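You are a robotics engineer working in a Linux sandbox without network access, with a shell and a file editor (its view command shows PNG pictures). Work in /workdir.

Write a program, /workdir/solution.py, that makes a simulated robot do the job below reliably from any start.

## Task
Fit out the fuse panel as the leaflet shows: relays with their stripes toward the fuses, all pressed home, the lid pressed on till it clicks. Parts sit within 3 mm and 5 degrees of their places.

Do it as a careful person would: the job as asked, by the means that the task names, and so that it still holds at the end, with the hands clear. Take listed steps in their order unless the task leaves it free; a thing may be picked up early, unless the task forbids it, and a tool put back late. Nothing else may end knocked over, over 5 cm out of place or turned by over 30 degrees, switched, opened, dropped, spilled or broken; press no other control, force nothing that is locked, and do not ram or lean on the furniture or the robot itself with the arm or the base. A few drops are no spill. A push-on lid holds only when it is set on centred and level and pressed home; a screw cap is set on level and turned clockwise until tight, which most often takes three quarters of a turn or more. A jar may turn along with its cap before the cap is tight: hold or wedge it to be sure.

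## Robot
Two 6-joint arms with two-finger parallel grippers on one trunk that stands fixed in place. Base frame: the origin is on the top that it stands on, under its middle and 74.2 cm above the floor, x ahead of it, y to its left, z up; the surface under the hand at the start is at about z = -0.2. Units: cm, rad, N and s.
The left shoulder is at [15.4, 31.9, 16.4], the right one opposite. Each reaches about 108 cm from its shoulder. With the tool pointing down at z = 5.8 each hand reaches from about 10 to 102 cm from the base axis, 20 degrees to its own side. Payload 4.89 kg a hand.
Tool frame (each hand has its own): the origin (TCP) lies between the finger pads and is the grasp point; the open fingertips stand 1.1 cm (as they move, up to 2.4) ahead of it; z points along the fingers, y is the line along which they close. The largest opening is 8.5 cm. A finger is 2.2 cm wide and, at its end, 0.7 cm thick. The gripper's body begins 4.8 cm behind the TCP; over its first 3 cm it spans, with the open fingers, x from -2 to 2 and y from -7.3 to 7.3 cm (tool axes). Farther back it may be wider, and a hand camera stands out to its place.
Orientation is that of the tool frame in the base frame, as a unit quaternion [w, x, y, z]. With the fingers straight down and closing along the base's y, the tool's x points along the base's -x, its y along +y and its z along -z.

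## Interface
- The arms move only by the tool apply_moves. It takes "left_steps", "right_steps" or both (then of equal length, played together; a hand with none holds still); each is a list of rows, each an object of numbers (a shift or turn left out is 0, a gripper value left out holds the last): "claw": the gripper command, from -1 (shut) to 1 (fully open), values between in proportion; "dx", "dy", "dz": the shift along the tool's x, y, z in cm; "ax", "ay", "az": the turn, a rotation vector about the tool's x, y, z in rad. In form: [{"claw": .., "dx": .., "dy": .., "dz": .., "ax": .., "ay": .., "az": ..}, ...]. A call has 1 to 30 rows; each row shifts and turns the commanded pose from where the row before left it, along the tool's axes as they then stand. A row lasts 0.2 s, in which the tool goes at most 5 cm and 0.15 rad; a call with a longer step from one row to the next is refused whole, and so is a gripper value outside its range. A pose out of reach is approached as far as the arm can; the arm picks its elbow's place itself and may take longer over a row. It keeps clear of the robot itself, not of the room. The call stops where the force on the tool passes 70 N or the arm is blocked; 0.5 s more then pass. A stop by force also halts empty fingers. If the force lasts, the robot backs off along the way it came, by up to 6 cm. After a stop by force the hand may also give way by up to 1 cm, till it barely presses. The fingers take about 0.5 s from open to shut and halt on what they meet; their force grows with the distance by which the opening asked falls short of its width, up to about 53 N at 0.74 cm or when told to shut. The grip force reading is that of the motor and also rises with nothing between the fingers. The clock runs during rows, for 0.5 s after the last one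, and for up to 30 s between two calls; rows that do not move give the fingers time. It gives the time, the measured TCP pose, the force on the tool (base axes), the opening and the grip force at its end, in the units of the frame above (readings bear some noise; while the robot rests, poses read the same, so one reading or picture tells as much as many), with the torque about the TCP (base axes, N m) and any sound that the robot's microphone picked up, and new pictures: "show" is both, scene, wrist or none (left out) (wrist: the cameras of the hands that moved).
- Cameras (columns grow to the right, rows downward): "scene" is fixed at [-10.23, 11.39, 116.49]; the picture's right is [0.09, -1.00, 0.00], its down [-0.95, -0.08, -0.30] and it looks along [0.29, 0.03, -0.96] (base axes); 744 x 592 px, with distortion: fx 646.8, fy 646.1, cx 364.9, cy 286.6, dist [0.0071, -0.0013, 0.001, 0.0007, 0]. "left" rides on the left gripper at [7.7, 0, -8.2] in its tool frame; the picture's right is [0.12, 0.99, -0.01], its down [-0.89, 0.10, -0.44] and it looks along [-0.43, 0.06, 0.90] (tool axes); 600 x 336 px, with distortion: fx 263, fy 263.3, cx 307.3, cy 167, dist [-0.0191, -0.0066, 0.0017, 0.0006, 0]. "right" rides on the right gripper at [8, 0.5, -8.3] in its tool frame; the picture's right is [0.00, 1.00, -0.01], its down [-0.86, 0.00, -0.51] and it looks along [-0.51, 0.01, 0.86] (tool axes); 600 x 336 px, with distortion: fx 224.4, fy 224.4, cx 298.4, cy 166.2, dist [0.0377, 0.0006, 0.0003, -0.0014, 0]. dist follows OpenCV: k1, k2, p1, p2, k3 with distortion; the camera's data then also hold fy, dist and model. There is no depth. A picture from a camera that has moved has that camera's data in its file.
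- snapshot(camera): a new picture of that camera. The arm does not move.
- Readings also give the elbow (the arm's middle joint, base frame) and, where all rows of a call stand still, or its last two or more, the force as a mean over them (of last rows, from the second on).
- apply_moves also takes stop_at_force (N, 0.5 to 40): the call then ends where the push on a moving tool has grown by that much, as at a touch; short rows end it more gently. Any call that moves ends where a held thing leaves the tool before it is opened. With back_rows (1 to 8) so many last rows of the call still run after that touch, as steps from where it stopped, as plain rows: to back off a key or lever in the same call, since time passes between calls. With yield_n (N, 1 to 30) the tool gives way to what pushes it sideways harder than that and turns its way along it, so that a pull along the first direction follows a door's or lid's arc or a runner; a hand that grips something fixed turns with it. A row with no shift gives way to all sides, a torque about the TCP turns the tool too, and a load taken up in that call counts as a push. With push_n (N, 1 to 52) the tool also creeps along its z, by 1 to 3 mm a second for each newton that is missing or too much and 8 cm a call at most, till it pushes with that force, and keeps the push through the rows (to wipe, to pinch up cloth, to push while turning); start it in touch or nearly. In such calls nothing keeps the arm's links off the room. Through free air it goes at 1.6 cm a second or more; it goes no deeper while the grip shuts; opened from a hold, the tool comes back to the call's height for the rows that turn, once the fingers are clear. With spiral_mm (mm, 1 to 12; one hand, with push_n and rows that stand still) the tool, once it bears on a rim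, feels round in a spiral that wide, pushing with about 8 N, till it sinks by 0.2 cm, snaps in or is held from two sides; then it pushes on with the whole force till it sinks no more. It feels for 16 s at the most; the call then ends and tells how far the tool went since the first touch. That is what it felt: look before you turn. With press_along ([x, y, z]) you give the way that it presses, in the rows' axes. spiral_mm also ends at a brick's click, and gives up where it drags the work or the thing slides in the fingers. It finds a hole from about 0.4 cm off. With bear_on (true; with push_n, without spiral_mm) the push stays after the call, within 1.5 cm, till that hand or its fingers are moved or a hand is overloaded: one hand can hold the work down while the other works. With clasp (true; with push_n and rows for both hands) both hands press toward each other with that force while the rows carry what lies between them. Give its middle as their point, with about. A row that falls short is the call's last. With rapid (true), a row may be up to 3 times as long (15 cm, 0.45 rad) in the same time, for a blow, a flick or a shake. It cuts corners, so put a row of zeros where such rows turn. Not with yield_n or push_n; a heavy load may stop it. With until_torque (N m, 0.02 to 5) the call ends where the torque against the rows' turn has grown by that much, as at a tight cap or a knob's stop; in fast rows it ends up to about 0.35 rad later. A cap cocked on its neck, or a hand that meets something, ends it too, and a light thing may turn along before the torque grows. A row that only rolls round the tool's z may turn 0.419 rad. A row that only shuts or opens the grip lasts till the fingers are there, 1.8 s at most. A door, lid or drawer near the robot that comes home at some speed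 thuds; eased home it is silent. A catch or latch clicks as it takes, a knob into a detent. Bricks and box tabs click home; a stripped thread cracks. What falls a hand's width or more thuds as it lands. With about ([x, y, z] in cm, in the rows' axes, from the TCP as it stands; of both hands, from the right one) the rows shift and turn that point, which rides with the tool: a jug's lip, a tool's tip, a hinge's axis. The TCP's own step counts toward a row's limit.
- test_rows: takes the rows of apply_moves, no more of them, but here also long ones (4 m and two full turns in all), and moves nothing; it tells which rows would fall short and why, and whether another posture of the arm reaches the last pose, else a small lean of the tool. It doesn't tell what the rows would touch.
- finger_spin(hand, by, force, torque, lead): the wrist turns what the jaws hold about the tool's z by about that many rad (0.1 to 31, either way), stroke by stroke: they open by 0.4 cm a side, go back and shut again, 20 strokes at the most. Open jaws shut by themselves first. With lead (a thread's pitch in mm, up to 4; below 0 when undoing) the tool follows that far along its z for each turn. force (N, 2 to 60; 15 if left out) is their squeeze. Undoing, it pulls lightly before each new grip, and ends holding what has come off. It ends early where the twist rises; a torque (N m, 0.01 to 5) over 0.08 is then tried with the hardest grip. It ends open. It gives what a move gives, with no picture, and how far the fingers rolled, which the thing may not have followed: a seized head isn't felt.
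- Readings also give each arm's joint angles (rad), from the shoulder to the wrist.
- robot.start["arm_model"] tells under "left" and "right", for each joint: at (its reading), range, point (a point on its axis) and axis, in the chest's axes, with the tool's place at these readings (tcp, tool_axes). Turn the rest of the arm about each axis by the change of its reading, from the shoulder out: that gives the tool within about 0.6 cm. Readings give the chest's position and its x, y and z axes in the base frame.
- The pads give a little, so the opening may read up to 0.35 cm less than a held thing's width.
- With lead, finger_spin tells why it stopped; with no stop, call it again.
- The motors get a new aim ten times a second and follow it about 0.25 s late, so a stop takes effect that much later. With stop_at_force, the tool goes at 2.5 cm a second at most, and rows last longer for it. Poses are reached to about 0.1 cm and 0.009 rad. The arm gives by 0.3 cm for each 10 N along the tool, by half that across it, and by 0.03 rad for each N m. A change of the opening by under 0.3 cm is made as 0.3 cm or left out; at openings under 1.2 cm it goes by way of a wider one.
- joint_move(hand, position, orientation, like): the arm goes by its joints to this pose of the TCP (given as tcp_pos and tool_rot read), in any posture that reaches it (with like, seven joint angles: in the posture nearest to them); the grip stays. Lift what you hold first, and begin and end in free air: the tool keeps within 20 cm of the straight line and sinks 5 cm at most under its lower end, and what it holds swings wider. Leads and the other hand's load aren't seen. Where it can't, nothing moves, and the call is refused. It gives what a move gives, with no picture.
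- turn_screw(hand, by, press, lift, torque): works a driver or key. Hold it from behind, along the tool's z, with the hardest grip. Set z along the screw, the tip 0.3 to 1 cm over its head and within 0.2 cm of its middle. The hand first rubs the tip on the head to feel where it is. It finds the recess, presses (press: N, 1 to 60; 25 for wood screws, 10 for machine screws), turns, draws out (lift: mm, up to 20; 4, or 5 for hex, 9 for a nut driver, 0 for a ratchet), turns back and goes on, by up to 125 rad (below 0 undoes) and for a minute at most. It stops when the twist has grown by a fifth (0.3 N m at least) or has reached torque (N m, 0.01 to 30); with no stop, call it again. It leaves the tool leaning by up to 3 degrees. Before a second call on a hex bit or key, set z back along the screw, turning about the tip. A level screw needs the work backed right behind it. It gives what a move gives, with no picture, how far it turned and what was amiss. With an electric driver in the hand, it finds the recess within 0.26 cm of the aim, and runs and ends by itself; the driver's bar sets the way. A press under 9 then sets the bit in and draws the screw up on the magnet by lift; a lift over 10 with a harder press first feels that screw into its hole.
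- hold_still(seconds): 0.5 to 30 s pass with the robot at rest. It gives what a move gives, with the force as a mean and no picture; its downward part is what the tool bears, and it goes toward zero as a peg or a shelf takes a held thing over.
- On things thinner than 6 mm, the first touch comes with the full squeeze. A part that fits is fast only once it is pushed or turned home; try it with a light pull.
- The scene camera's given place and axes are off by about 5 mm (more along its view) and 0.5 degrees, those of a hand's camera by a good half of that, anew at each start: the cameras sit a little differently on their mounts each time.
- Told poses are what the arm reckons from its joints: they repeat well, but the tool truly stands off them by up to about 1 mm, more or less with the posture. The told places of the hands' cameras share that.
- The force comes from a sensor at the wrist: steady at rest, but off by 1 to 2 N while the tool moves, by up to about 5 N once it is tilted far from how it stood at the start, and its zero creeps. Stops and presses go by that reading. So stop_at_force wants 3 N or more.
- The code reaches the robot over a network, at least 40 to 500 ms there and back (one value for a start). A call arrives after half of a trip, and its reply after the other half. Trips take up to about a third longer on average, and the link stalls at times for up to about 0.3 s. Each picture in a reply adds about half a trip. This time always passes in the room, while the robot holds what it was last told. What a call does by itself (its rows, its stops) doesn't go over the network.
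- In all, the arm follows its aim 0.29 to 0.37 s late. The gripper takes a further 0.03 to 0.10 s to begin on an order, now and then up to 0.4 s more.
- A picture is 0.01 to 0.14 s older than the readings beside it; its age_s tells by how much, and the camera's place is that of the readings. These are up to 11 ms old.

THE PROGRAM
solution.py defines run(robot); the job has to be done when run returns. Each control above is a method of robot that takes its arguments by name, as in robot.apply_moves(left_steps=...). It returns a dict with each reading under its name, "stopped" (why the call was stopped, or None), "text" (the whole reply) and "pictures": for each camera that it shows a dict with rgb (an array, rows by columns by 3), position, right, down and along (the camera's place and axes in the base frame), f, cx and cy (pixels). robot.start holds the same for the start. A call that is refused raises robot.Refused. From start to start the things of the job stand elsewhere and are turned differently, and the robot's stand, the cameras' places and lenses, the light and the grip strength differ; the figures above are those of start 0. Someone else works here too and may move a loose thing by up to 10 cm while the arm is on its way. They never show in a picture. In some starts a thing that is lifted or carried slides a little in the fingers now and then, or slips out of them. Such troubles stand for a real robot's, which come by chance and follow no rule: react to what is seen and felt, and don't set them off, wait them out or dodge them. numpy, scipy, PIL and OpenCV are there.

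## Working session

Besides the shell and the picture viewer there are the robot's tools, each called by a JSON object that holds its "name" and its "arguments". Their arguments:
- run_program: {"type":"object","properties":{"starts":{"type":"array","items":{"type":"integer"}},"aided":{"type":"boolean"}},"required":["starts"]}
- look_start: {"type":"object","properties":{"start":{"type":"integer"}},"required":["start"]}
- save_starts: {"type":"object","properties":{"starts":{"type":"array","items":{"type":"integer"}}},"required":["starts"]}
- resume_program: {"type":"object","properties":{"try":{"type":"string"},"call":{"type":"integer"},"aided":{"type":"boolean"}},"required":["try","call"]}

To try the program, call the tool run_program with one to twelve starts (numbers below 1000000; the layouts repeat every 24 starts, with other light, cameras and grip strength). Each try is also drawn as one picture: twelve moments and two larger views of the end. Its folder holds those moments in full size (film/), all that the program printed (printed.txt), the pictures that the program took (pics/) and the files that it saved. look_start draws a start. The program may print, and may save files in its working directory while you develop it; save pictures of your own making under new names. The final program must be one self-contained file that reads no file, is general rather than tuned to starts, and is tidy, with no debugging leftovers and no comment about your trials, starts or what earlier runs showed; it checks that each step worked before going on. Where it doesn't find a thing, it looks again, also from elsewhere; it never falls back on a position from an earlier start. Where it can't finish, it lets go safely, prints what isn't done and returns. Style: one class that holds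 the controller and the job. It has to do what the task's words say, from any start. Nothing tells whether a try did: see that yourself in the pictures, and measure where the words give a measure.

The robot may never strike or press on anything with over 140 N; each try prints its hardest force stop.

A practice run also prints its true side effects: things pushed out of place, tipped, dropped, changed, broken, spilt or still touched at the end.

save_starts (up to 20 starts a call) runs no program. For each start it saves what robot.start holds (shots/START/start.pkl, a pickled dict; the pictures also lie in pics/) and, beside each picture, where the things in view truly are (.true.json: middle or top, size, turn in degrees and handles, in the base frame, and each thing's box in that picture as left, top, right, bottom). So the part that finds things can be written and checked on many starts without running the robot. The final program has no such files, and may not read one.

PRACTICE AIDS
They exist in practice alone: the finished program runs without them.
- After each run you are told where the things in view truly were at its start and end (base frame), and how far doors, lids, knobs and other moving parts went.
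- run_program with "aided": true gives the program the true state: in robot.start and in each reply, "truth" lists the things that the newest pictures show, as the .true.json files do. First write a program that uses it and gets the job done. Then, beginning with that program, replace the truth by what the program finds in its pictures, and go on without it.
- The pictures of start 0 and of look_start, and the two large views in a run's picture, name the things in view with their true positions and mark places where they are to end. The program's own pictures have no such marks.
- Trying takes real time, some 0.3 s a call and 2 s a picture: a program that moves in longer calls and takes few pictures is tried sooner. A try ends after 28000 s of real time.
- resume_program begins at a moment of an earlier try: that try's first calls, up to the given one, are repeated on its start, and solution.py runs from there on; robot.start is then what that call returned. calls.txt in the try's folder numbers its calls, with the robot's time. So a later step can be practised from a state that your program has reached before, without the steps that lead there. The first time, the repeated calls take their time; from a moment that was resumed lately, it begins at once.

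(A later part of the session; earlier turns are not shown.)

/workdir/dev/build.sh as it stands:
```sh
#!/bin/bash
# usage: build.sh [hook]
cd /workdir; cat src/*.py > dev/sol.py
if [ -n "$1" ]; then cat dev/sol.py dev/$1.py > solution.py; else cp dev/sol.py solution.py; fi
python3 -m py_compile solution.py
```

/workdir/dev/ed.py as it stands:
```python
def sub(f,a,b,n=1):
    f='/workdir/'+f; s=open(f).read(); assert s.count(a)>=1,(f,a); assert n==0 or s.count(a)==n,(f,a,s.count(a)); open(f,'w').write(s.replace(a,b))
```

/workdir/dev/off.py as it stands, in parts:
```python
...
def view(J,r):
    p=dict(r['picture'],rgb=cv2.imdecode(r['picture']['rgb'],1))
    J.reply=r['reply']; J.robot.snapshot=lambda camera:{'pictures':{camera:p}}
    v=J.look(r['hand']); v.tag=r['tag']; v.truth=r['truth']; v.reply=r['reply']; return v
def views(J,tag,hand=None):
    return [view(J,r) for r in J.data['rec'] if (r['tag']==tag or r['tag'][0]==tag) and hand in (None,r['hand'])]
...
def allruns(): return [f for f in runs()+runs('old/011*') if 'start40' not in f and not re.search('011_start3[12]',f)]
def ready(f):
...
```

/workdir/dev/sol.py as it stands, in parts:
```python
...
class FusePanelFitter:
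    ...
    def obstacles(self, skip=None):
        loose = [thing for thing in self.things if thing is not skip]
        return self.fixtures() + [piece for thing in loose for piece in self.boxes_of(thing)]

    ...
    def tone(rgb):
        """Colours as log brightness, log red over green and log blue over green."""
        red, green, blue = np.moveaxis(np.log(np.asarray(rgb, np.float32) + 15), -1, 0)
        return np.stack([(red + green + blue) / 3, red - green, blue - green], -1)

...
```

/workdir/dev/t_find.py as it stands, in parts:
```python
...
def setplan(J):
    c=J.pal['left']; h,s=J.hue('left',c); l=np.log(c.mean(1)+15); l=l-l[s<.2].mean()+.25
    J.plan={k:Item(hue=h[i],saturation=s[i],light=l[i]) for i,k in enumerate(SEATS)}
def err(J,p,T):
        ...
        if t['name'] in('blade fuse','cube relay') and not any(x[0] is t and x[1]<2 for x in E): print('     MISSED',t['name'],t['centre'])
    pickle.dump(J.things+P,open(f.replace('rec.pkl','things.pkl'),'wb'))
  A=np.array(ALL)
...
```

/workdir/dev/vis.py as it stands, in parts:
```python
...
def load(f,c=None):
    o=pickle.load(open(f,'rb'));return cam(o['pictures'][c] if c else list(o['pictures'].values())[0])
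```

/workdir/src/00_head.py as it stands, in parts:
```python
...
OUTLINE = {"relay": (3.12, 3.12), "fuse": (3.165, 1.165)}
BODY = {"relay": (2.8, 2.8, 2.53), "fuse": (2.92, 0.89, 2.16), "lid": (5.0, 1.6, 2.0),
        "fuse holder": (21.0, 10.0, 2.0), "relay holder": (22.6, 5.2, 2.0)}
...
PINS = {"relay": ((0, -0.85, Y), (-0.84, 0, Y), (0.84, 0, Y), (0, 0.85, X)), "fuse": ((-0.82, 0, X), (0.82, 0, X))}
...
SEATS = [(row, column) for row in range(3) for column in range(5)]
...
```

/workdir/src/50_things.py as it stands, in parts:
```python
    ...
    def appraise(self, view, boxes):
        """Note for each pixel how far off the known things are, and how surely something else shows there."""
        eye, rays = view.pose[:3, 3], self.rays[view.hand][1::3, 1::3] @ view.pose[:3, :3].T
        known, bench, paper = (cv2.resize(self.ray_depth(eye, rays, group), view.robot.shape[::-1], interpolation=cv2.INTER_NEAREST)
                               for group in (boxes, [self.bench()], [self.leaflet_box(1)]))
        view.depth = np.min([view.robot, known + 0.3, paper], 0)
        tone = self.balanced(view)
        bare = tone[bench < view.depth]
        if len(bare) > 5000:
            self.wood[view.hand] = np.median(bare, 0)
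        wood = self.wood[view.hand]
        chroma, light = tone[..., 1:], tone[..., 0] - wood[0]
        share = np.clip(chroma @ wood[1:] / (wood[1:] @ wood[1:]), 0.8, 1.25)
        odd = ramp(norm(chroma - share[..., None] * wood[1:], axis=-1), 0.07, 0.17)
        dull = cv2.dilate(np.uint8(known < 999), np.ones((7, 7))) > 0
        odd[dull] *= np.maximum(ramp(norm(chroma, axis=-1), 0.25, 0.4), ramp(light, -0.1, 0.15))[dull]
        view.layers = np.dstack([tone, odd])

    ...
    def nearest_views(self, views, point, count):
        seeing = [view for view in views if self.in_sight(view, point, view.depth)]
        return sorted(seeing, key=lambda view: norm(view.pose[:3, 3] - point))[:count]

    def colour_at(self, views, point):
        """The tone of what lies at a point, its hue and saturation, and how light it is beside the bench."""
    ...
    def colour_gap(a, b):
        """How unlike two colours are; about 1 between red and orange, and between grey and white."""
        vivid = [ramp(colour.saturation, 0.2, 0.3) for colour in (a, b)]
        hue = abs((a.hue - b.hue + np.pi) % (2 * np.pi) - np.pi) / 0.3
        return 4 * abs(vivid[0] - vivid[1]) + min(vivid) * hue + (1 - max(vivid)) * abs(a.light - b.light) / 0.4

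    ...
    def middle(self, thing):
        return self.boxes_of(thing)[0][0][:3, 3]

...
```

View /workdir/tmp/b.png

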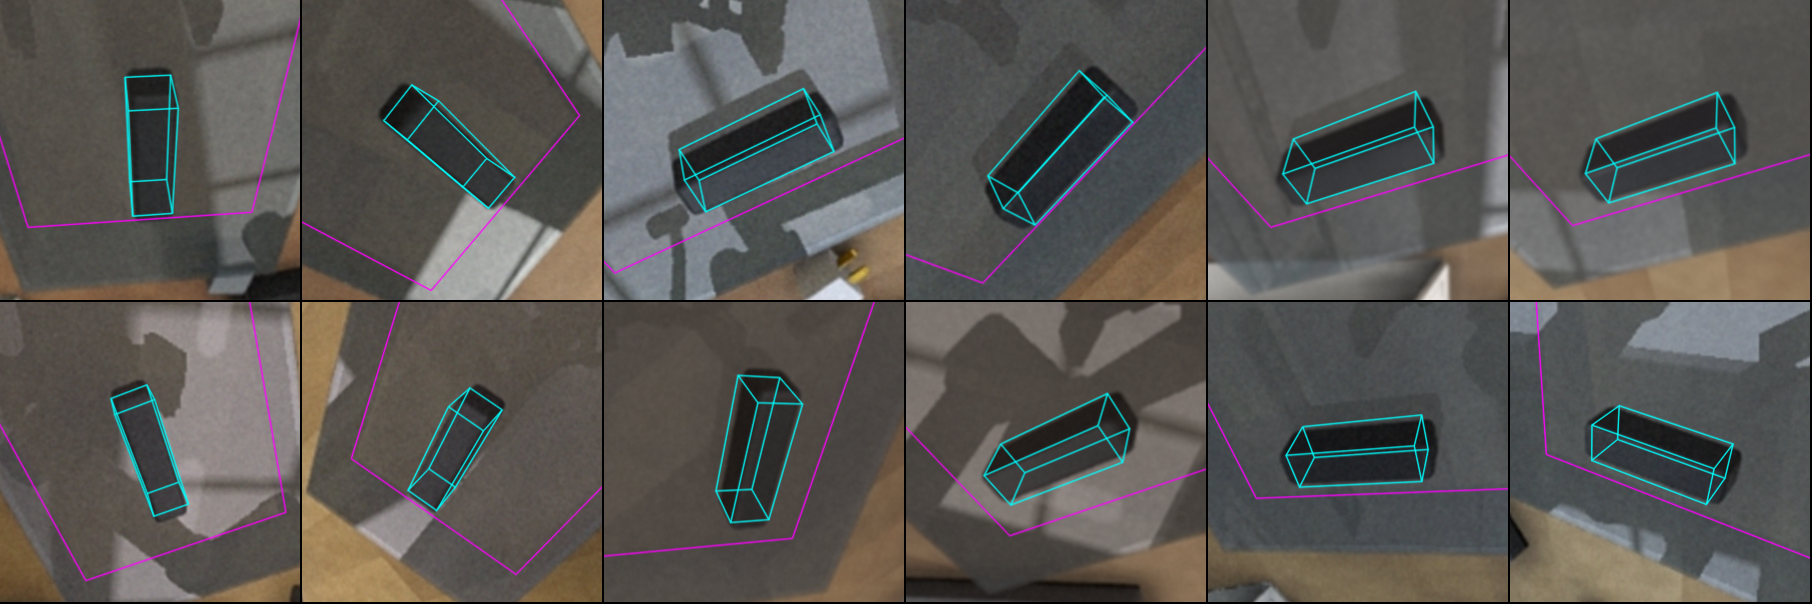

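```bash
cd /workdir; python3 - <<'E'
import sys,re; sys.path.insert(0,'dev')
from ed import sub
sub('src/00_head.py','"lid": (5.0,','"lid": (5.6,')
sub('src/50_things.py','bare = tone[bench < view.depth]','bare = tone[(bench < view.depth) & (tone[..., 1] - tone[..., 2] > 0.15)]')
E
dev/build.sh collect; export OMP_NUM_THREADS=1; python3 - <<'E'
import sys; sys.path.insert(0,'dev')
from t_find import *
for f in allruns():
    J=ready(f); setplan(J); T=J.data['truth']
    old=pickle.load(open(f.replace('rec.pkl','things.pkl'),'rb')); J.things=[t for t in old if t.kind not in PINS]
    P=[p for p in old if p.kind in PINS and err(J,p,T)[1]<2]
    V=views(J,'survey')+views(J,'close')
    for v in V: J.appraise(v,J.obstacles())
    E=[];L=[];S=[];S2=[]
    for p in P:
        top=J.middle(p)+Z*(.4 if p.kind=='fuse' else 1.2)
        cs=[J.colour_at([v],top) for v in J.nearest_views(V,top,5)]
        if p.colour.saturation>.25:
            s=min(SEATS,key=lambda s:J.colour_gap(p.colour,J.plan[s])); S+=[min(c.saturation for c in cs)]
            if abs(J.plan[s].hue)<1.2: E+=[[np.degrees(c.hue-J.plan[s].hue) for c in cs]]
        else: L.append(np.percentile([c.light for c in cs],(0,50,100))); S2+=[max(c.saturation for c in cs)]
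    print(J.name[-2:],np.percentile(np.concatenate(E),(0,10,50,90,100)).round().astype(int),'sat %.2f %.2f'%(min(S),max(S2)),' '.join('%d/%d/%d'%tuple(100*l) for l in sorted(L,key=lambda l:l[1])))
E
```

```text
24 [-9 -8 -5  4  7] sat 0.42 0.16 2/6/8 19/22/28 43/50/53 46/51/56
25 [-7 -6 -2  3  5] sat 0.34 0.10 33/35/39 27/37/41 61/62/72 70/74/83
26 [ 4  4  6 10 10] sat 0.43 0.17 15/42/48 45/47/52 79/86/87 89/89/92
27 [-11  -1   1   2   3] sat 0.43 0.15 4/15/19 15/17/22 43/52/54 49/57/62
28 [-1  1  3  5  8] sat 0.40 0.14 11/15/19 19/22/24 40/51/57 51/51/58
32 [-1 -1  1  3  3] sat 0.44 0.13 22/25/28 28/32/42 54/59/61 71/73/78
34 [-14 -13  -1   8   9] sat 0.40 0.13 8/12/16 18/20/25 56/59/63 61/68/71
36 [-11  -9  -2   7  10] sat 0.50 0.13 29/33/35 36/39/42 61/76/82 67/82/85
37 [-3 -1  1  8  9] sat 0.38 0.12 18/24/27 28/29/34 50/51/55 16/54/60
38 [-7 -5 -2  1  2] sat 0.34 0.18 39/45/47 46/49/51 66/74/81 76/76/76
39 [-17 -10  -2   7  10] sat 0.48 0.15 4/10/20 20/27/30 52/57/60 57/59/63
31 [-7 -5 -2  1  4] sat 0.36 0.15 25/32/33 41/46/47 65/72/78 84/86/89
41 [-9 -8  7 10 10] sat 0.33 0.15 16/27/32 35/38/39 71/73/78 73/74/77
42 [2 3 8 9 9] sat 0.35 0.14 -4/-1/2 3/7/11 30/34/38 47/51/56
43 [-5 -5 12 14 14] sat 0.36 0.14 40/46/52 46/48/50 69/79/85 80/85/91
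44 [-12 -11  -5   5   8] sat 0.36 0.13 13/16/22 16/17/22 43/50/63 43/55/56
45 [-8 -7 -1  1  1] sat 0.41 0.17 7/11/17 11/17/21 53/54/61 51/55/58
46 [-12  -8  -3  11  13] sat 0.29 0.15 23/28/36 23/29/36 63/64/69 62/66/71
47 [-14 -11   0   7   8] sat 0.37 0.15 1/7/12 8/11/12 21/34/37 32/37/41
29 [1 2 4 6 7] sat 0.42 0.21 23/25/27 28/33/38 63/65/68 70/74/78
30 [-8 -7  4 14 16] sat 0.37 0.14 28/28/30 29/31/36 42/51/54 61/68/76
33 [-2 -1  1  5  8] sat 0.22 0.15 -2/0/6 -1/4/11 42/44/47 44/47/49
35 [-6 -4 12 14 14] sat 0.41 0.15 1/4/7 7/10/14 47/47/53 46/48/51
```

```bash
cd /workdir; ls; ls src dev; cat dev/build.sh; wc -l src/*.py
```

```text
__pycache__
dev
old
pics
runs
shots
solution.py
src
start0
tmp
dev:
ba0.py
base.py
build.sh
collect.py
dry.py
ed.py
kin.py
mont.py
off.py
sol.py
t_close.py
t_find.py
vis.py

src:
00_head.py
05_math.py
10_body.py
20_motion.py
30_camera.py
40_panel.py
45_leaflet.py
50_things.py
#!/bin/bash
# usage: build.sh [hook]
cd /workdir; cat src/*.py > dev/sol.py
if [ -n "$1" ]; then cat dev/sol.py dev/$1.py > solution.py; else cp dev/sol.py solution.py; fi
python3 -m py_compile solution.py
   50 src/00_head.py
   84 src/05_math.py
  127 src/10_body.py
  205 src/20_motion.py
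  108 src/30_camera.py
  118 src/40_panel.py
   49 src/45_leaflet.py
  217 src/50_things.py
  958 total
```

```bash
cd /workdir; cat src/00_head.py src/05_math.py src/10_body.py
```

```text
"""Fit out the fuse panel as its leaflet shows.

One hand picks a part up as it lies, the other takes it over by its head and plugs it in.
Lengths are in cm, angles in rad, forces in N; poses are 4 x 4 matrices in the base frame.
"""
from itertools import product
from types import SimpleNamespace as Item

import cv2
import numpy as np
from numpy.linalg import inv, norm
from scipy.optimize import least_squares, linear_sum_assignment
from scipy.spatial.transform import Rotation

X, Y, Z = np.eye(3)
HANDS = ("left", "right")
OTHER = {"left": "right", "right": "left"}
INWARD = {"left": -1, "right": 1}
ROW_KEYS = ("dx", "dy", "dz", "ax", "ay", "az")
STILL = {"dx": 0.0}
WIDEST = 8.5
CELL = 0.4

# Joint limits, narrowed so that the arm keeps away from its singular postures.
JOINT_LOW = np.array([-1.7, -1.3, 0.35, -1.0, 0.35, -2.95])
JOINT_HIGH = np.array([2.6, 1.6, 2.75, 4.6, 2.7, 2.95])
JOINT_COST = np.array([2.0, 2.0, 1.5, 1.0, 1.0, 1.0])

# The kit at scale 1. A part's frame has its origin on the head, z along the pins, x along the
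# row and y away from a relay's stripe. The panel's frame lies on its top, y toward the relays.
PITCH = 3.8
ROWS = (4.2, -0.4, -4.4)
PANEL_HEIGHT = 4.0
LEDGE_HEIGHT = 2.6
OUTLINE = {"relay": (3.12, 3.12), "fuse": (3.165, 1.165)}
BODY = {"relay": (2.8, 2.8, 2.53), "fuse": (2.92, 0.89, 2.16), "lid": (5.6, 1.6, 2.0),
        "fuse holder": (21.0, 10.0, 2.0), "relay holder": (22.6, 5.2, 2.0)}
BELOW_BODY = {"relay": (1.8, 2.0, 1.17), "fuse": (2.5, 0.2, 1.27), "lid": (20.85, 14.25, 4.8)}
PINS = {"relay": ((0, -0.85, Y), (-0.84, 0, Y), (0.84, 0, Y), (0, 0.85, X)), "fuse": ((-0.82, 0, X), (0.82, 0, X))}
PIN_WIDTH = {"relay": 0.63, "fuse": 0.82}
SEATS = [(row, column) for row in range(3) for column in range(5)]

# The leaflet leans back. Its drawings, in sheet widths from the middle of its foot: middle, half
# size and tilt. The last two show the finished panel, aslant and from above.
LEAFLET_SLOPE = 1.04
LEAFLET_HEIGHT = 0.71
DRAWINGS = np.array([(-0.356, 0.481, 0.090, 0.055, -0.16), (-0.116, 0.440, 0.092, 0.058, -0.16),
                     (0.123, 0.447, 0.090, 0.056, -0.16), (0.362, 0.447, 0.090, 0.056, -0.16),
                     (-0.356, 0.130, 0.093, 0.066, -0.16), (-0.060, 0.157, 0.138, 0.090, -0.16),
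                     (0.301, 0.141, 0.135, 0.093, 0.0)])


def unit(v):
    v = np.asarray(v, float)
    return v / (norm(v, axis=-1, keepdims=True) + 1e-12)


def dot(a, b):
    return np.sum(a * b, axis=-1)


def ramp(value, low, high):
    return np.clip((value - low) / (high - low), 0, 1)


def grid(*axes):
    """All combinations of the given values, one in each row."""
    return np.stack(np.meshgrid(*axes, indexing="ij"), -1).reshape(-1, len(axes)).astype(float)


def shift(offset):
    offset = np.asarray(offset, float)
    pose = np.tile(np.eye(4), offset.shape[:-1] + (1, 1))
    pose[..., :3, 3] = offset
    return pose


def turn(vector):
    vector = np.asarray(vector, float)
    pose = shift(np.zeros_like(vector))
    pose[..., :3, :3] = Rotation.from_rotvec(vector.reshape(-1, 3)).as_matrix().reshape(vector.shape + (3,))
    return pose


def spin(axis, angle):
    return turn(np.multiply.outer(angle, axis))


def frame(origin, z, y):
    """The pose with this z axis whose y axis is nearest to the one given."""
    origin, z, y = np.broadcast_arrays(origin, unit(z), y)
    x = unit(np.cross(y, z))
    pose = shift(origin)
    pose[..., :3, :3] = np.stack([x, np.cross(z, x), z], -1)
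    return pose


def carry(pose, points):
    """Points (k x 3) of a frame, seen from outside it."""
    return np.asarray(points) @ np.swapaxes(pose[..., :3, :3], -1, -2) + pose[..., None, :3, 3]


def step_between(a, b):
    """The shift and the rotation vector that lead from pose a to pose b, in the axes of a."""
    step = inv(a) @ b
    return step[:3, 3], Rotation.from_matrix(step[:3, :3]).as_rotvec()


def box(pose, middle, size):
    return pose @ shift(middle), np.asarray(size, float) / 2


def box_distance(points, boxes):
    """The signed distance of each point from the nearest box."""
    nearest = np.full(points.shape[:-1], np.inf)
    for pose, half in boxes:
        beyond = np.abs((points - pose[:3, 3]) @ pose[:3, :3]) - half
        nearest = np.minimum(nearest, norm(np.maximum(beyond, 0), axis=-1) + np.minimum(beyond.max(-1), 0))
    return nearest


def ball_gap(a, b):
    """The least gap between two sets of balls (x, y, z, radius)."""
    p, q = a[..., :3], b[..., :3]
    squared = dot(p, p)[..., :, None] + dot(q, q)[..., None, :] - 2 * p @ np.swapaxes(q, -1, -2)
    return (np.sqrt(np.maximum(squared, 0)) - a[..., :, None, 3] - b[..., None, :, 3]).min((-1, -2))


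def carry_balls(pose, balls):
    centres = carry(pose, balls[:, :3])
    return np.concatenate([centres, np.broadcast_to(balls[:, 3:], centres.shape[:-1] + (1,))], -1)


CUBE_TURNS = turn(Rotation.create_group("O").as_rotvec())


class FusePanelFitter:
    """The controller of both arms and the job. A step that does not work out raises RuntimeError."""

    def __init__(self, robot):
        self.robot = robot
        self.reply = robot.start
        self.random = np.random.default_rng(0)
        self.aim = {hand: self.tool(hand) for hand in HANDS}
        self.mounts = {hand: [inv(self.tool(hand)) @ self.told_pose(robot.start["pictures"][hand])] for hand in HANDS}
        self.lens = {hand: np.eye(4) for hand in HANDS}
        self.rays = {}
        self.white = {}
        self.wood = {}
        self.held = {hand: None for hand in HANDS}
        self.clicks = 0
        self.scale = 1.0
        self.table = 0.0
        self.headroom = 30.0
        self.panel = None
        self.panel_for = {}
        self.leaflet = None
        self.things = []
        self.plan = {}
        self.seated = {}
        self.lid_on = False

    # ------------------------------------------------------------------ the robot's shape

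    def tool(self, hand):
        pose = shift(self.reply[hand + "_tcp_pos"])
        pose[:3, :3] = Rotation.from_quat(np.roll(self.reply[hand + "_tool_rot"], -1)).as_matrix()
        return pose

    def joints(self, hand):
        return np.delete(self.reply[hand + "_joint angles"], 2)

    def opening(self, hand):
        return float(np.clip(self.reply[hand + "_gripper_width"], 0, WIDEST))

    @staticmethod
    def tip(opening):
        """How far the fingertips stand ahead of the TCP; the fingers swing on links."""
        return np.sqrt(5.715 ** 2 - (opening / 2 - 0.55) ** 2) - 3.285

    def shoulder(self, hand):
        return np.add(self.robot.start["arm_model"][hand]["point"][0], self.robot.start["chest position"])

    def forward(self, hand, joints):
        """The tool's pose and the corners of the arm's links at these joint angles."""
        side = INWARD[hand]
        pan, lift, elbow, pitch, yaw, roll = np.moveaxis(np.asarray(joints)[..., None], -2, 0)
        out = np.cos(pan) * X + side * np.sin(pan) * Y
        across = side * np.cross(Z, out)
        root = self.shoulder(hand) + 0 * out
        knee = root + 42.5 * (np.sin(lift) * out + np.cos(lift) * Z)
        wrist = knee + 39.2 * (np.sin(lift + elbow) * out + np.cos(lift + elbow) * Z)
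        slope = lift + elbow - pitch
        link = np.cos(slope) * out - np.sin(slope) * Z
        z = np.cos(yaw) * across - np.sin(yaw) * (np.cos(slope) * Z + np.sin(slope) * out)
        x = -np.cos(roll) * link - side * np.sin(roll) * np.cross(z, link)
        bend = wrist + 13.4 * across
        hub = bend + 10 * link
        corners = [root - 11 * Z, root, root + 14 * across, knee + 14 * across, knee, wrist, wrist - 1.5 * across,
                   bend, bend - 2 * link, hub, hub - 2 * z, hub + 9 * z]
        return frame(hub + 24.2 * z, z, np.cross(z, x)), np.stack(corners, -2)

    def inverse(self, hand, pose):
        """The joint angles for tool poses, and whether each pose is in reach."""
        side = INWARD[hand]
        x, z = pose[..., :3, 0], pose[..., :3, 2]
        hub = pose[..., :3, 3] - 24.2 * z - self.shoulder(hand)
        radius = norm(hub[..., :2], axis=-1)
        pan = side * np.arctan2(hub[..., 1], hub[..., 0]) - np.arcsin(13.4 / np.maximum(radius, 13.4))
        out = np.multiply.outer(np.cos(pan), X) + side * np.multiply.outer(np.sin(pan), Y)
        yaw = np.arccos(np.clip(side * dot(z, np.cross(Z, out)), -1, 1))
        slope = np.arctan2(-dot(z, out), -z[..., 2])
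        link = np.cos(slope)[..., None] * out - np.multiply.outer(np.sin(slope), Z)
        ahead, above = dot(hub - 10 * link, out), (hub - 10 * link)[..., 2]
        elbow = np.arccos(np.clip((ahead ** 2 + above ** 2 - 42.5 ** 2 - 39.2 ** 2) / (2 * 42.5 * 39.2), -1, 1))
        lift = np.arctan2(ahead, above) - np.arctan2(39.2 * np.sin(elbow), 42.5 + 39.2 * np.cos(elbow))
        pitch = (lift + elbow - slope + 1.3) % (2 * np.pi) - 1.3
        roll = np.arctan2(-side * dot(np.cross(z, link), x), -dot(link, x))
        joints = np.stack([pan, lift, elbow, pitch, yaw, roll], -1)
        return joints, (radius > 17) & np.all((joints > JOINT_LOW) & (joints < JOINT_HIGH), -1)

    def hand_balls(self, opening, fine=False):
        """The gripper and its camera as balls in the tool frame; fine ones follow the fingers closely."""
        tip, jaw = self.tip(opening), opening / 2
        balls = [(0, 0, -13, 4.2), (0, 0, -10.6, 4.2), (0, 0, -7.5, 2.9), (8.5, 0, -9.4, 2.7), (5.3, 0, -10.5, 1.3)]
        knuckle = np.array([0, 5.3, -6.3 - 0.28 * opening, 1.6])
        finger = [(0, 2.2, -7.8, 2.4), *np.linspace((0, jaw + 2, tip - 5.3, 1.5), knuckle, 4 if fine else 3)]
        if fine:
            finger += [(x, jaw + y, tip - 0.15, 0.15) for x in np.linspace(-0.95, 0.95, 7) for y in (0.15, 0.6)]
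            finger += [(x, jaw + y, tip - z, 0.35) for x in np.linspace(-0.78, 0.78, 4)
                       for y, first in ((0.37, 0.55), (1.05, 1.15)) for z in np.arange(first, 3.8, 0.6)]
            finger += [(x, jaw + 0.8, tip - 4.4, 0.8) for x in (-1.2, 0, 1.2)]
            finger += [(x, jaw / 2 + 1, tip / 2 - 6, 0.9) for x in (-1.1, 1.1)]
        else:
            finger += [(0, jaw + 0.6, tip - 0.9, 1.3), (0, jaw + 0.7, tip - 2.5, 1.4), (0, jaw + 0.8, tip - 4.6, 2)]
        return np.vstack([balls, finger, np.multiply(finger, (1, -1, 1, 1))])

    def body(self, hand, joints, opening=None, fine=False):
        """An arm as balls, in groups from its root to its hand."""
        tool, corners = self.forward(hand, joints)

        def link(first, count, *radii):
            share = np.linspace(0, 1, count)[:, None]
            centres = corners[..., first, None, :] * (1 - share) + corners[..., first + 1, None, :] * share
            radius = np.interp(share, np.linspace(0, 1, len(radii)), radii)
            return np.concatenate([centres, np.broadcast_to(radius, centres.shape[:-1] + (1,))], -1)

        groups = Item(root=np.concatenate([link(0, 3, 7.8, 6.8), link(1, 3, 6.8, 7.5), link(2, 9, 6.5, 5, 5, 5, 6.5)], -2),
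                      forearm=np.concatenate([link(3, 3, 7.5, 6.5), link(4, 9, 6, 4.6, 4.4, 4.4, 4.6)], -2),
                      knuckle=link(6, 4, 4.8),
                      wrist=np.concatenate([link(8, 4, 4.8), link(10, 4, 4.8, 4.2)], -2),
                      hand=carry_balls(tool, self.hand_balls(self.opening(hand) if opening is None else opening, fine)))
        groups.all = np.concatenate(list(vars(groups).values()), -2)
        groups.tool, groups.hub = tool, corners[..., 9, :]
        return groups

    @staticmethod
    def mast():
        """The camera mast between the arms, as balls."""
        return np.vstack([[(0, 0, 2, 6.2)], np.linspace((-8, 0, 11, 4), (5.5, 0, 11, 3.6), 5),
                          np.linspace((0, 0, 13, 3.2), (-16, 0, 85, 3.6), 18), [(-10, 0, 95, 12)]])
```

```bash
cd /workdir; cat src/20_motion.py src/30_camera.py
```

```text
    # ------------------------------------------------------------------ what is in the way

    def boxes_of(self, thing, pose=None):
        pose = thing.pose if pose is None else pose
        body = np.multiply(BODY[thing.kind], self.scale)
        boxes = [box(pose, body * Z / 2, body)]
        if thing.kind in BELOW_BODY:
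            below = np.multiply(BELOW_BODY[thing.kind], self.scale)
            boxes.append(box(pose, (body + below / 2) * Z, below))
        return boxes

    def panel_boxes(self):
        """The socket block, its base, the screwed ears and the connectors at the back."""
        shapes = [((0, 0, -2), (20, 13.4, 4)), ((0, -0.1, -2.7), (21, 14.6, 2.6)), ((0, 0, -3.7), (25.8, 2.4, 0.6))]
        shapes += [((u, 7.9, -2.75), (3.7, 1.6, 1.9)) for u in (-5.7, 0, 5.7)]
        return [box(self.panel, *np.multiply(shape, self.scale)) for shape in shapes]

    def bench(self):
        return box(self.panel, (0, 6, -PANEL_HEIGHT * self.scale - 1), (126, 80, 2))

    def leaflet_box(self, margin):
        width, height = self.leaflet.size
        return box(self.leaflet.pose, (0, height / 2, -10), np.add((width, height, 20), 2 * margin))

    def fixtures(self):
        boxes = [box(shift(self.shoulder(hand) * (1, 1, 0)), -Z, (20, 20, 2)) for hand in HANDS]
        if self.panel is not None:
            boxes += self.panel_boxes()
        if self.leaflet is not None:
            boxes.append(self.leaflet_box(0.3))
        return boxes

    def obstacles(self, skip=None):
        loose = [thing for thing in self.things if thing is not skip]
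        return self.fixtures() + [piece for thing in loose for piece in self.boxes_of(thing)]

    def clearance(self, hand, joints, opening=None, hand_too=True):
        """Room to spare between an arm and everything but the other arm's moving links."""
        arm = self.body(hand, joints, opening)
        links = np.concatenate([arm.forearm, arm.knuckle, arm.wrist], -2)
        end = np.concatenate([arm.wrist, arm.hand], -2)
        column = [(*(self.shoulder(OTHER[hand]) - drop * Z), 7.5) for drop in (0, 6, 11)]
        boxes = self.obstacles()
        if self.panel is not None:
            boxes.append(box(self.panel, (0, 100, 0), (400, 118, 400)))  # the wall behind the bench

        def from_room(balls, floor):
            return (np.minimum(box_distance(balls[..., :3], boxes), balls[..., 2] - floor) - balls[..., 3]).min(-1)

        gaps = [from_room(links, self.table + 3) - 2,
                ball_gap(arm.all, np.vstack([self.mast(), column])) - 1,
                ball_gap(np.concatenate([arm.knuckle, end], -2), arm.root) - 1.5,
                ball_gap(end, arm.forearm) - 0.5, ball_gap(arm.hand, arm.knuckle) - 0.5]
        if hand_too:
            gaps.append(from_room(arm.hand, self.table + self.headroom) - 1)
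            if self.held[hand] is not None:
                load = carry_balls(arm.tool, self.load_balls(self.held[hand]))
                over_bench = -box_distance(arm.tool[..., :3, 3], [box(self.panel, (0, 4, 0), (116, 70, 200))])
                gaps += [from_room(load, self.table + 3) - 0.5, ball_gap(load, arm.root), ball_gap(load, self.mast()), over_bench]
        return np.min(gaps, 0)

    def load_balls(self, thing):
        if thing.kind == "lid":
            balls = grid(np.linspace(-8.5, 8.5, 6), np.linspace(-5.3, 5.3, 4), [4.4], [2.7])
        else:
            balls = np.array([(0, 0, 1.8, 2.1)])
        return carry_balls(thing.grip, balls * self.scale)

    def arm_balls(self, hand):
        arm = self.body(hand, self.joints(hand))
        if self.held[hand] is None:
            return arm.all
        return np.vstack([arm.all, carry_balls(arm.tool, self.load_balls(self.held[hand]))])

    # ------------------------------------------------------------------ moving

    def play(self, hand, rows, **options):
        """Send rows to an arm; tells why it stopped, if it did."""
        for first in range(0, len(rows), 30):
            self.reply = self.robot.apply_moves(**{hand + "_steps": rows[first:first + 30]}, **options)
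            self.clicks += any(sound in str(self.reply.get("heard")) for sound in ("snap", "click"))
            if self.reply["stopped"]:
                self.aim = {side: self.tool(side) for side in HANDS}
                break
        return self.reply["stopped"]

    @staticmethod
    def rows_through(poses):
        return [dict(zip(ROW_KEYS, np.concatenate(step_between(a, b)).tolist())) for a, b in zip(poses, poses[1:])]

    def follow(self, hand, poses, opening=None, pressing=False, **options):
        """Move through poses that lie a row apart. Unless it is meant to press, the hand has to arrive."""
        rows = self.rows_through([self.aim[hand], *poses]) + [STILL]
        if opening is not None:
            rows[0]["claw"] = 2 * opening / WIDEST - 1
        self.aim[hand] = poses[-1]
        stopped = self.play(hand, rows, **options)
        if not pressing:
            off, twist = map(norm, step_between(self.tool(hand), poses[-1]))
            if off > 0.2 or twist > 0.02:
                self.aim[hand] = self.tool(hand)
            if stopped or off > 2.5 or twist > 0.15:
                raise RuntimeError(f"the {hand} hand did not arrive: {stopped or 'it fell short'}")
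        return stopped

    def line(self, hand, goal, stride=3.0, **options):
        offset, twist = step_between(self.aim[hand], goal)
        share = np.linspace(0, 1, int(max(norm(offset) / stride, norm(twist) / 0.12)) + 2)[1:, None]
        return self.follow(hand, list(self.aim[hand] @ shift(share * offset) @ turn(share * twist)), **options)

    def settle(self, hand, goal):
        """Make up for what the hand stands off its goal."""
        for _ in range(2):
            offset, twist = step_between(self.tool(hand), goal)
            if norm(offset) < 0.06 and norm(twist) < 0.009:
                break
            self.aim[hand] = self.tool(hand)
            self.line(hand, goal)

    def jaws(self, hand, opening):
        self.play(hand, [{"claw": 2 * opening / WIDEST - 1}])
        return self.opening(hand)

    def route(self, hand, goal, opening):
        """Joint angles of the corners of a clear way to the goal, or None."""
        start = self.inverse(hand, self.aim[hand])[0]
        other = self.arm_balls(OTHER[hand])
        sweep = np.array([60, 60, 50, 28, 25, 11])

        def spare(joints):
            return np.minimum(self.clearance(hand, joints, opening), ball_gap(self.body(hand, joints, opening).all, other) - 2)

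        ends = np.array([start, goal])
        owed = np.minimum(spare(ends), 0) - 0.2

        def free(a, b):
            way = np.linspace(a, b, int(np.abs(b - a) @ sweep / 2) + 2)
            allowed = np.minimum((owed + 0.05 * np.abs(way[:, None] - ends) @ sweep).min(1), 0)
            return all(np.all(spare(way[::stride]) >= allowed[::stride]) for stride in (6, 1))

        if free(start, goal):
            return [start, goal]
        vias = start + self.random.uniform(0, 1, (1200, 1)) * (goal - start)
        vias += self.random.normal(size=vias.shape) * np.geomspace(0.05, 1, len(vias))[:, None] / JOINT_COST
        vias = vias[np.all((vias > JOINT_LOW) & (vias < JOINT_HIGH), 1)]
        vias = vias[self.inverse(hand, self.forward(hand, vias)[0])[1] & (spare(vias) > 0.3)]
        vias = vias[np.argsort(self.effort(start, vias) + self.effort(goal, vias))]
        firsts, lasts = [], []
        for via in np.vstack([vias[:40], vias[40::5]]):
            leaves, arrives = free(start, via), free(via, goal)
            if leaves and arrives:
                return [start, via, goal]
            pairs = [(via, last) for last in lasts[-3:] if leaves] + [(first, via) for first in firsts[-3:] if arrives]
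            for pair in pairs:
                if free(*pair):
                    return [start, *pair, goal]
            firsts += [via] * leaves
            lasts += [via] * arrives
        return None

    @staticmethod
    def effort(a, b):
        return norm((b - a) * JOINT_COST, axis=-1)

    def drive(self, hand, corners, opening=None):
        """Play a way in joint space as rows."""
        way = np.vstack([np.linspace(a, b, int(np.abs(b - a).sum() / 0.015) + 2) for a, b in zip(corners, corners[1:])])
        poses = self.forward(hand, way)[0]
        stride = 4.0 if self.held[hand] is None else 2.8
        kept, last = [], 0
        for i in range(1, len(way)):
            offset, twist = step_between(poses[last], poses[i])
            if norm(offset) > stride - 0.5 or norm(twist) > 0.13 or np.abs(way[i] - way[last]).max() > 0.17 or i == len(way) - 1:
                kept.append(poses[i])
                last = i
        self.follow(hand, kept, opening)

    def make_room(self, hand, space, gap):
        """Swing an arm to the nearest resting posture that leaves the given balls clear."""
        now = self.joints(hand)
        rests = np.array([(pan, lift, elbow, lift + elbow, np.pi / 2, now[5]) for pan in np.arange(-1.6, 2.5, 0.1)
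                          for lift, elbow in ((-0.3, 2.1), (-0.5, 2.0), (-0.35, 1.45))])
        gaps = ball_gap(self.body(hand, rests).all, space)
        cost = self.effort(now, rests) + 2 * np.maximum(gap - gaps, 0) + 100 * (self.clearance(hand, rests) < 0)
        for rest in rests[np.argsort(cost)[:4]]:
            corners = self.route(hand, rest, self.opening(hand))
            if corners:
                return self.drive(hand, corners)
        raise RuntimeError(f"the {hand} arm finds no way to stand aside")

    def travel(self, hand, goal, opening=None, space=np.empty((0, 4))):
        """Take an arm to these joint angles; the other arm gives way, also out of the further space named."""
        other = OTHER[hand]
        widest = max(opening or 0, self.opening(hand))
        needed = np.vstack([self.body(hand, goal, widest).all, space])
        corners = self.route(hand, goal, widest) if ball_gap(needed, self.arm_balls(other)) > 2.5 else None
        for gap in (5, 15):
            if corners is None:
                swept = self.body(hand, np.linspace(self.joints(hand), goal, 6), widest).all.reshape(-1, 4)
                self.make_room(other, np.vstack([needed, swept - (0, 0, 0, 2)]), gap)
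                corners = self.route(hand, goal, widest)
        if corners is None:
            raise RuntimeError(f"the {hand} arm finds no clear way")
        self.drive(hand, corners, opening)

    # ------------------------------------------------------------------ cameras

    @staticmethod
    def told_pose(picture):
        return frame(picture["position"], picture["along"], picture["down"])

    def mount(self, hand):
        """The told place of a hand's camera in its tool frame."""
        mean = np.mean(self.mounts[hand], 0)
        return frame(mean[:3, 3], mean[:3, 2], mean[:3, 1])

    def look(self, hand):
        """A new picture of a hand's camera, with the distance at which the robot itself blocks each ray."""
        picture = self.robot.snapshot(camera=hand)["pictures"][hand]
        told = self.told_pose(picture)
        self.mounts[hand].append(inv(self.tool(hand)) @ told)
        if hand not in self.rays:
            height, width = picture["rgb"].shape[:2]
            matrix = np.array([[picture["f"], 0, picture["cx"]], [0, picture["fy"], picture["cy"]], [0, 0, 1]])
            flat = cv2.undistortPoints(grid(range(height), range(width))[:, None, ::-1].copy(), matrix, np.array(picture["dist"]))
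            self.rays[hand] = unit(np.insert(flat.reshape(height, width, 2), 2, 1, -1)).astype(np.float32)
        view = Item(hand=hand, picture=picture, told=told, pose=told @ self.lens[hand], tool=told @ inv(self.mount(hand)),
                    tone=self.tone(cv2.GaussianBlur(picture["rgb"].astype(np.float32), (0, 0), 0.7)))
        rays = self.rays[hand][1::3, 1::3]
        depth = np.full(rays.shape[:2], 999, np.float32)
        balls = np.vstack([self.mast()] + [self.body(side, self.joints(side), fine=True).all for side in HANDS])
        for *centre, radius in carry_balls(inv(view.pose), balls):
            if norm(centre) > radius + 2.5:
                along = rays @ np.float32(centre)
                miss = np.dot(centre, centre) - along ** 2
                hit = (along > 0) & (miss < (1.1 * radius + 0.1) ** 2)
                depth[hit] = np.minimum(depth[hit], along[hit] - np.sqrt(np.maximum(radius ** 2 - miss[hit], 0)))
        view.robot = cv2.resize(depth, view.tone.shape[1::-1], interpolation=cv2.INTER_NEAREST)
        return view

    @staticmethod
    def tone(rgb):
        """Colours as log brightness, log red over green and log blue over green."""
        red, green, blue = np.moveaxis(np.log(np.asarray(rgb, np.float32) + 15), -1, 0)
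        return np.stack([(red + green + blue) / 3, red - green, blue - green], -1)

    @staticmethod
    def project(view, points):
        """Pixel columns and rows of points; those out of the lens's field come out far off the picture."""
        local = (points - view.pose[:3, 3]) @ view.pose[:3, :3]
        depth = np.maximum(local[..., 2], 1e-3)
        x, y = local[..., 0] / depth, local[..., 1] / depth
        picture = view.picture
        k1, k2, p1, p2, k3 = picture["dist"]
        r = np.minimum(x * x + y * y, 4)
        gain = 1 + r * (k1 + r * (k2 + r * k3)) + 2 * np.clip(p1 * y + p2 * x, -0.1, 0.1)
        return np.stack([(x * gain + p2 * r) * picture["f"] + picture["cx"],
                         (y * gain + p1 * r) * picture["fy"] + picture["cy"]], -1)

    @staticmethod
    def sample(image, pixels):
        """An image's values at any array of pixel places; zero off the picture."""
        flat = np.clip(pixels, -9, 9999).reshape(-1, 2).astype(np.float32)
        places = np.pad(flat, ((0, -len(flat) % 1024), (0, 0))).reshape(-1, 1024, 2)
        values = cv2.remap(image, places, None, cv2.INTER_LINEAR).reshape((-1,) + image.shape[2:])
        return values[:len(flat)].reshape(pixels.shape[:-1] + image.shape[2:])

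    def in_sight(self, view, points, depth=None):
        """Which points are in the picture and not hidden, by the robot or by what a depth image holds."""
        pixels = np.rint(self.project(view, points))
        inside = np.all((pixels > 2) & (pixels < np.subtract(view.robot.shape[::-1], 3)), -1)
        return inside & (self.sample(view.robot if depth is None else depth, pixels) > norm(points - view.pose[:3, 3], axis=-1) - 0.2)

    @staticmethod
    def ray_depth(eye, rays, boxes):
        """How far rays from one point go until they meet a box."""
        depth = np.full(rays.shape[:-1], 999, np.float32)
        for pose, half in boxes:
            origin, slope = (eye - pose[:3, 3]) @ pose[:3, :3], 1 / (rays @ pose[:3, :3] + 1e-9)
            enter, leave = (-origin * slope - half * np.abs(slope)).max(-1), (-origin * slope + half * np.abs(slope)).min(-1)
            depth = np.where((enter < leave) & (leave > 0), np.minimum(depth, enter), depth)
        return depth.astype(np.float32)

    def look_at(self, target, side, distance, hands=HANDS, down=None, loyalty=6.0):
        """Take a picture of a point from about the given side and distance; down sets the picture's turn."""
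        target = np.asarray(target, float)
        sides = unit(np.vstack([[side], unit(side) + self.random.normal(size=(70, 3)) * np.linspace(0.05, 0.6, 70)[:, None]]))
        sides = sides[sides[:, 2] > 0.35]
        eyes = target + sides * distance * np.append(1, self.random.uniform(1, 1.25, len(sides) - 1))[:, None]
        lengths = norm(eyes - target, axis=1)
        blocked = self.ray_depth(target, sides, [b for b in self.obstacles() if box_distance(target, [b]) > 0.9]) < lengths
        sight = np.insert(np.linspace(eyes, target, 12, axis=1)[:, 1:], 3, 1.5, -1)
        angles = np.arange(0, 2 * np.pi, np.pi / 8)
        downs = np.stack([np.cos(angles), np.sin(angles), 0 * angles], -1)
        best = []
        for hand in hands:
            gaze = frame(self.mount(hand)[:3, 3], (-0.27, 0, 1), -X)
            joints, reached = self.inverse(hand, frame(eyes[:, None], -sides[:, None], downs) @ inv(gaze))
            arm = self.body(hand, joints, WIDEST)
            shaded = np.minimum(ball_gap(arm.root, sight[:, None]), ball_gap(sight, self.mast())[:, None]) < 0
            cost = loyalty * (norm(sides - unit(side), axis=1) + lengths / distance)[:, None] + 20 * (blocked[:, None] | shaded)
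            cost += self.effort(self.joints(hand), joints) + 1.5 * (ball_gap(arm.all, self.arm_balls(OTHER[hand])) < 2.5)
            if down is not None:
                cost += loyalty * norm(downs - down, axis=1)
            cost[~reached | (self.clearance(hand, joints, WIDEST) < 0.3)] = np.inf
            i, j = np.unravel_index(cost.argmin(), cost.shape)
            best.append((cost[i, j], hand, joints[i, j], sight[i]))
        cost, hand, joints, sight = min(best, key=lambda option: option[0])
        if cost == np.inf:
            raise RuntimeError("no camera can be brought to look there")
        self.travel(hand, joints, WIDEST, sight)
        return self.look(hand)
```

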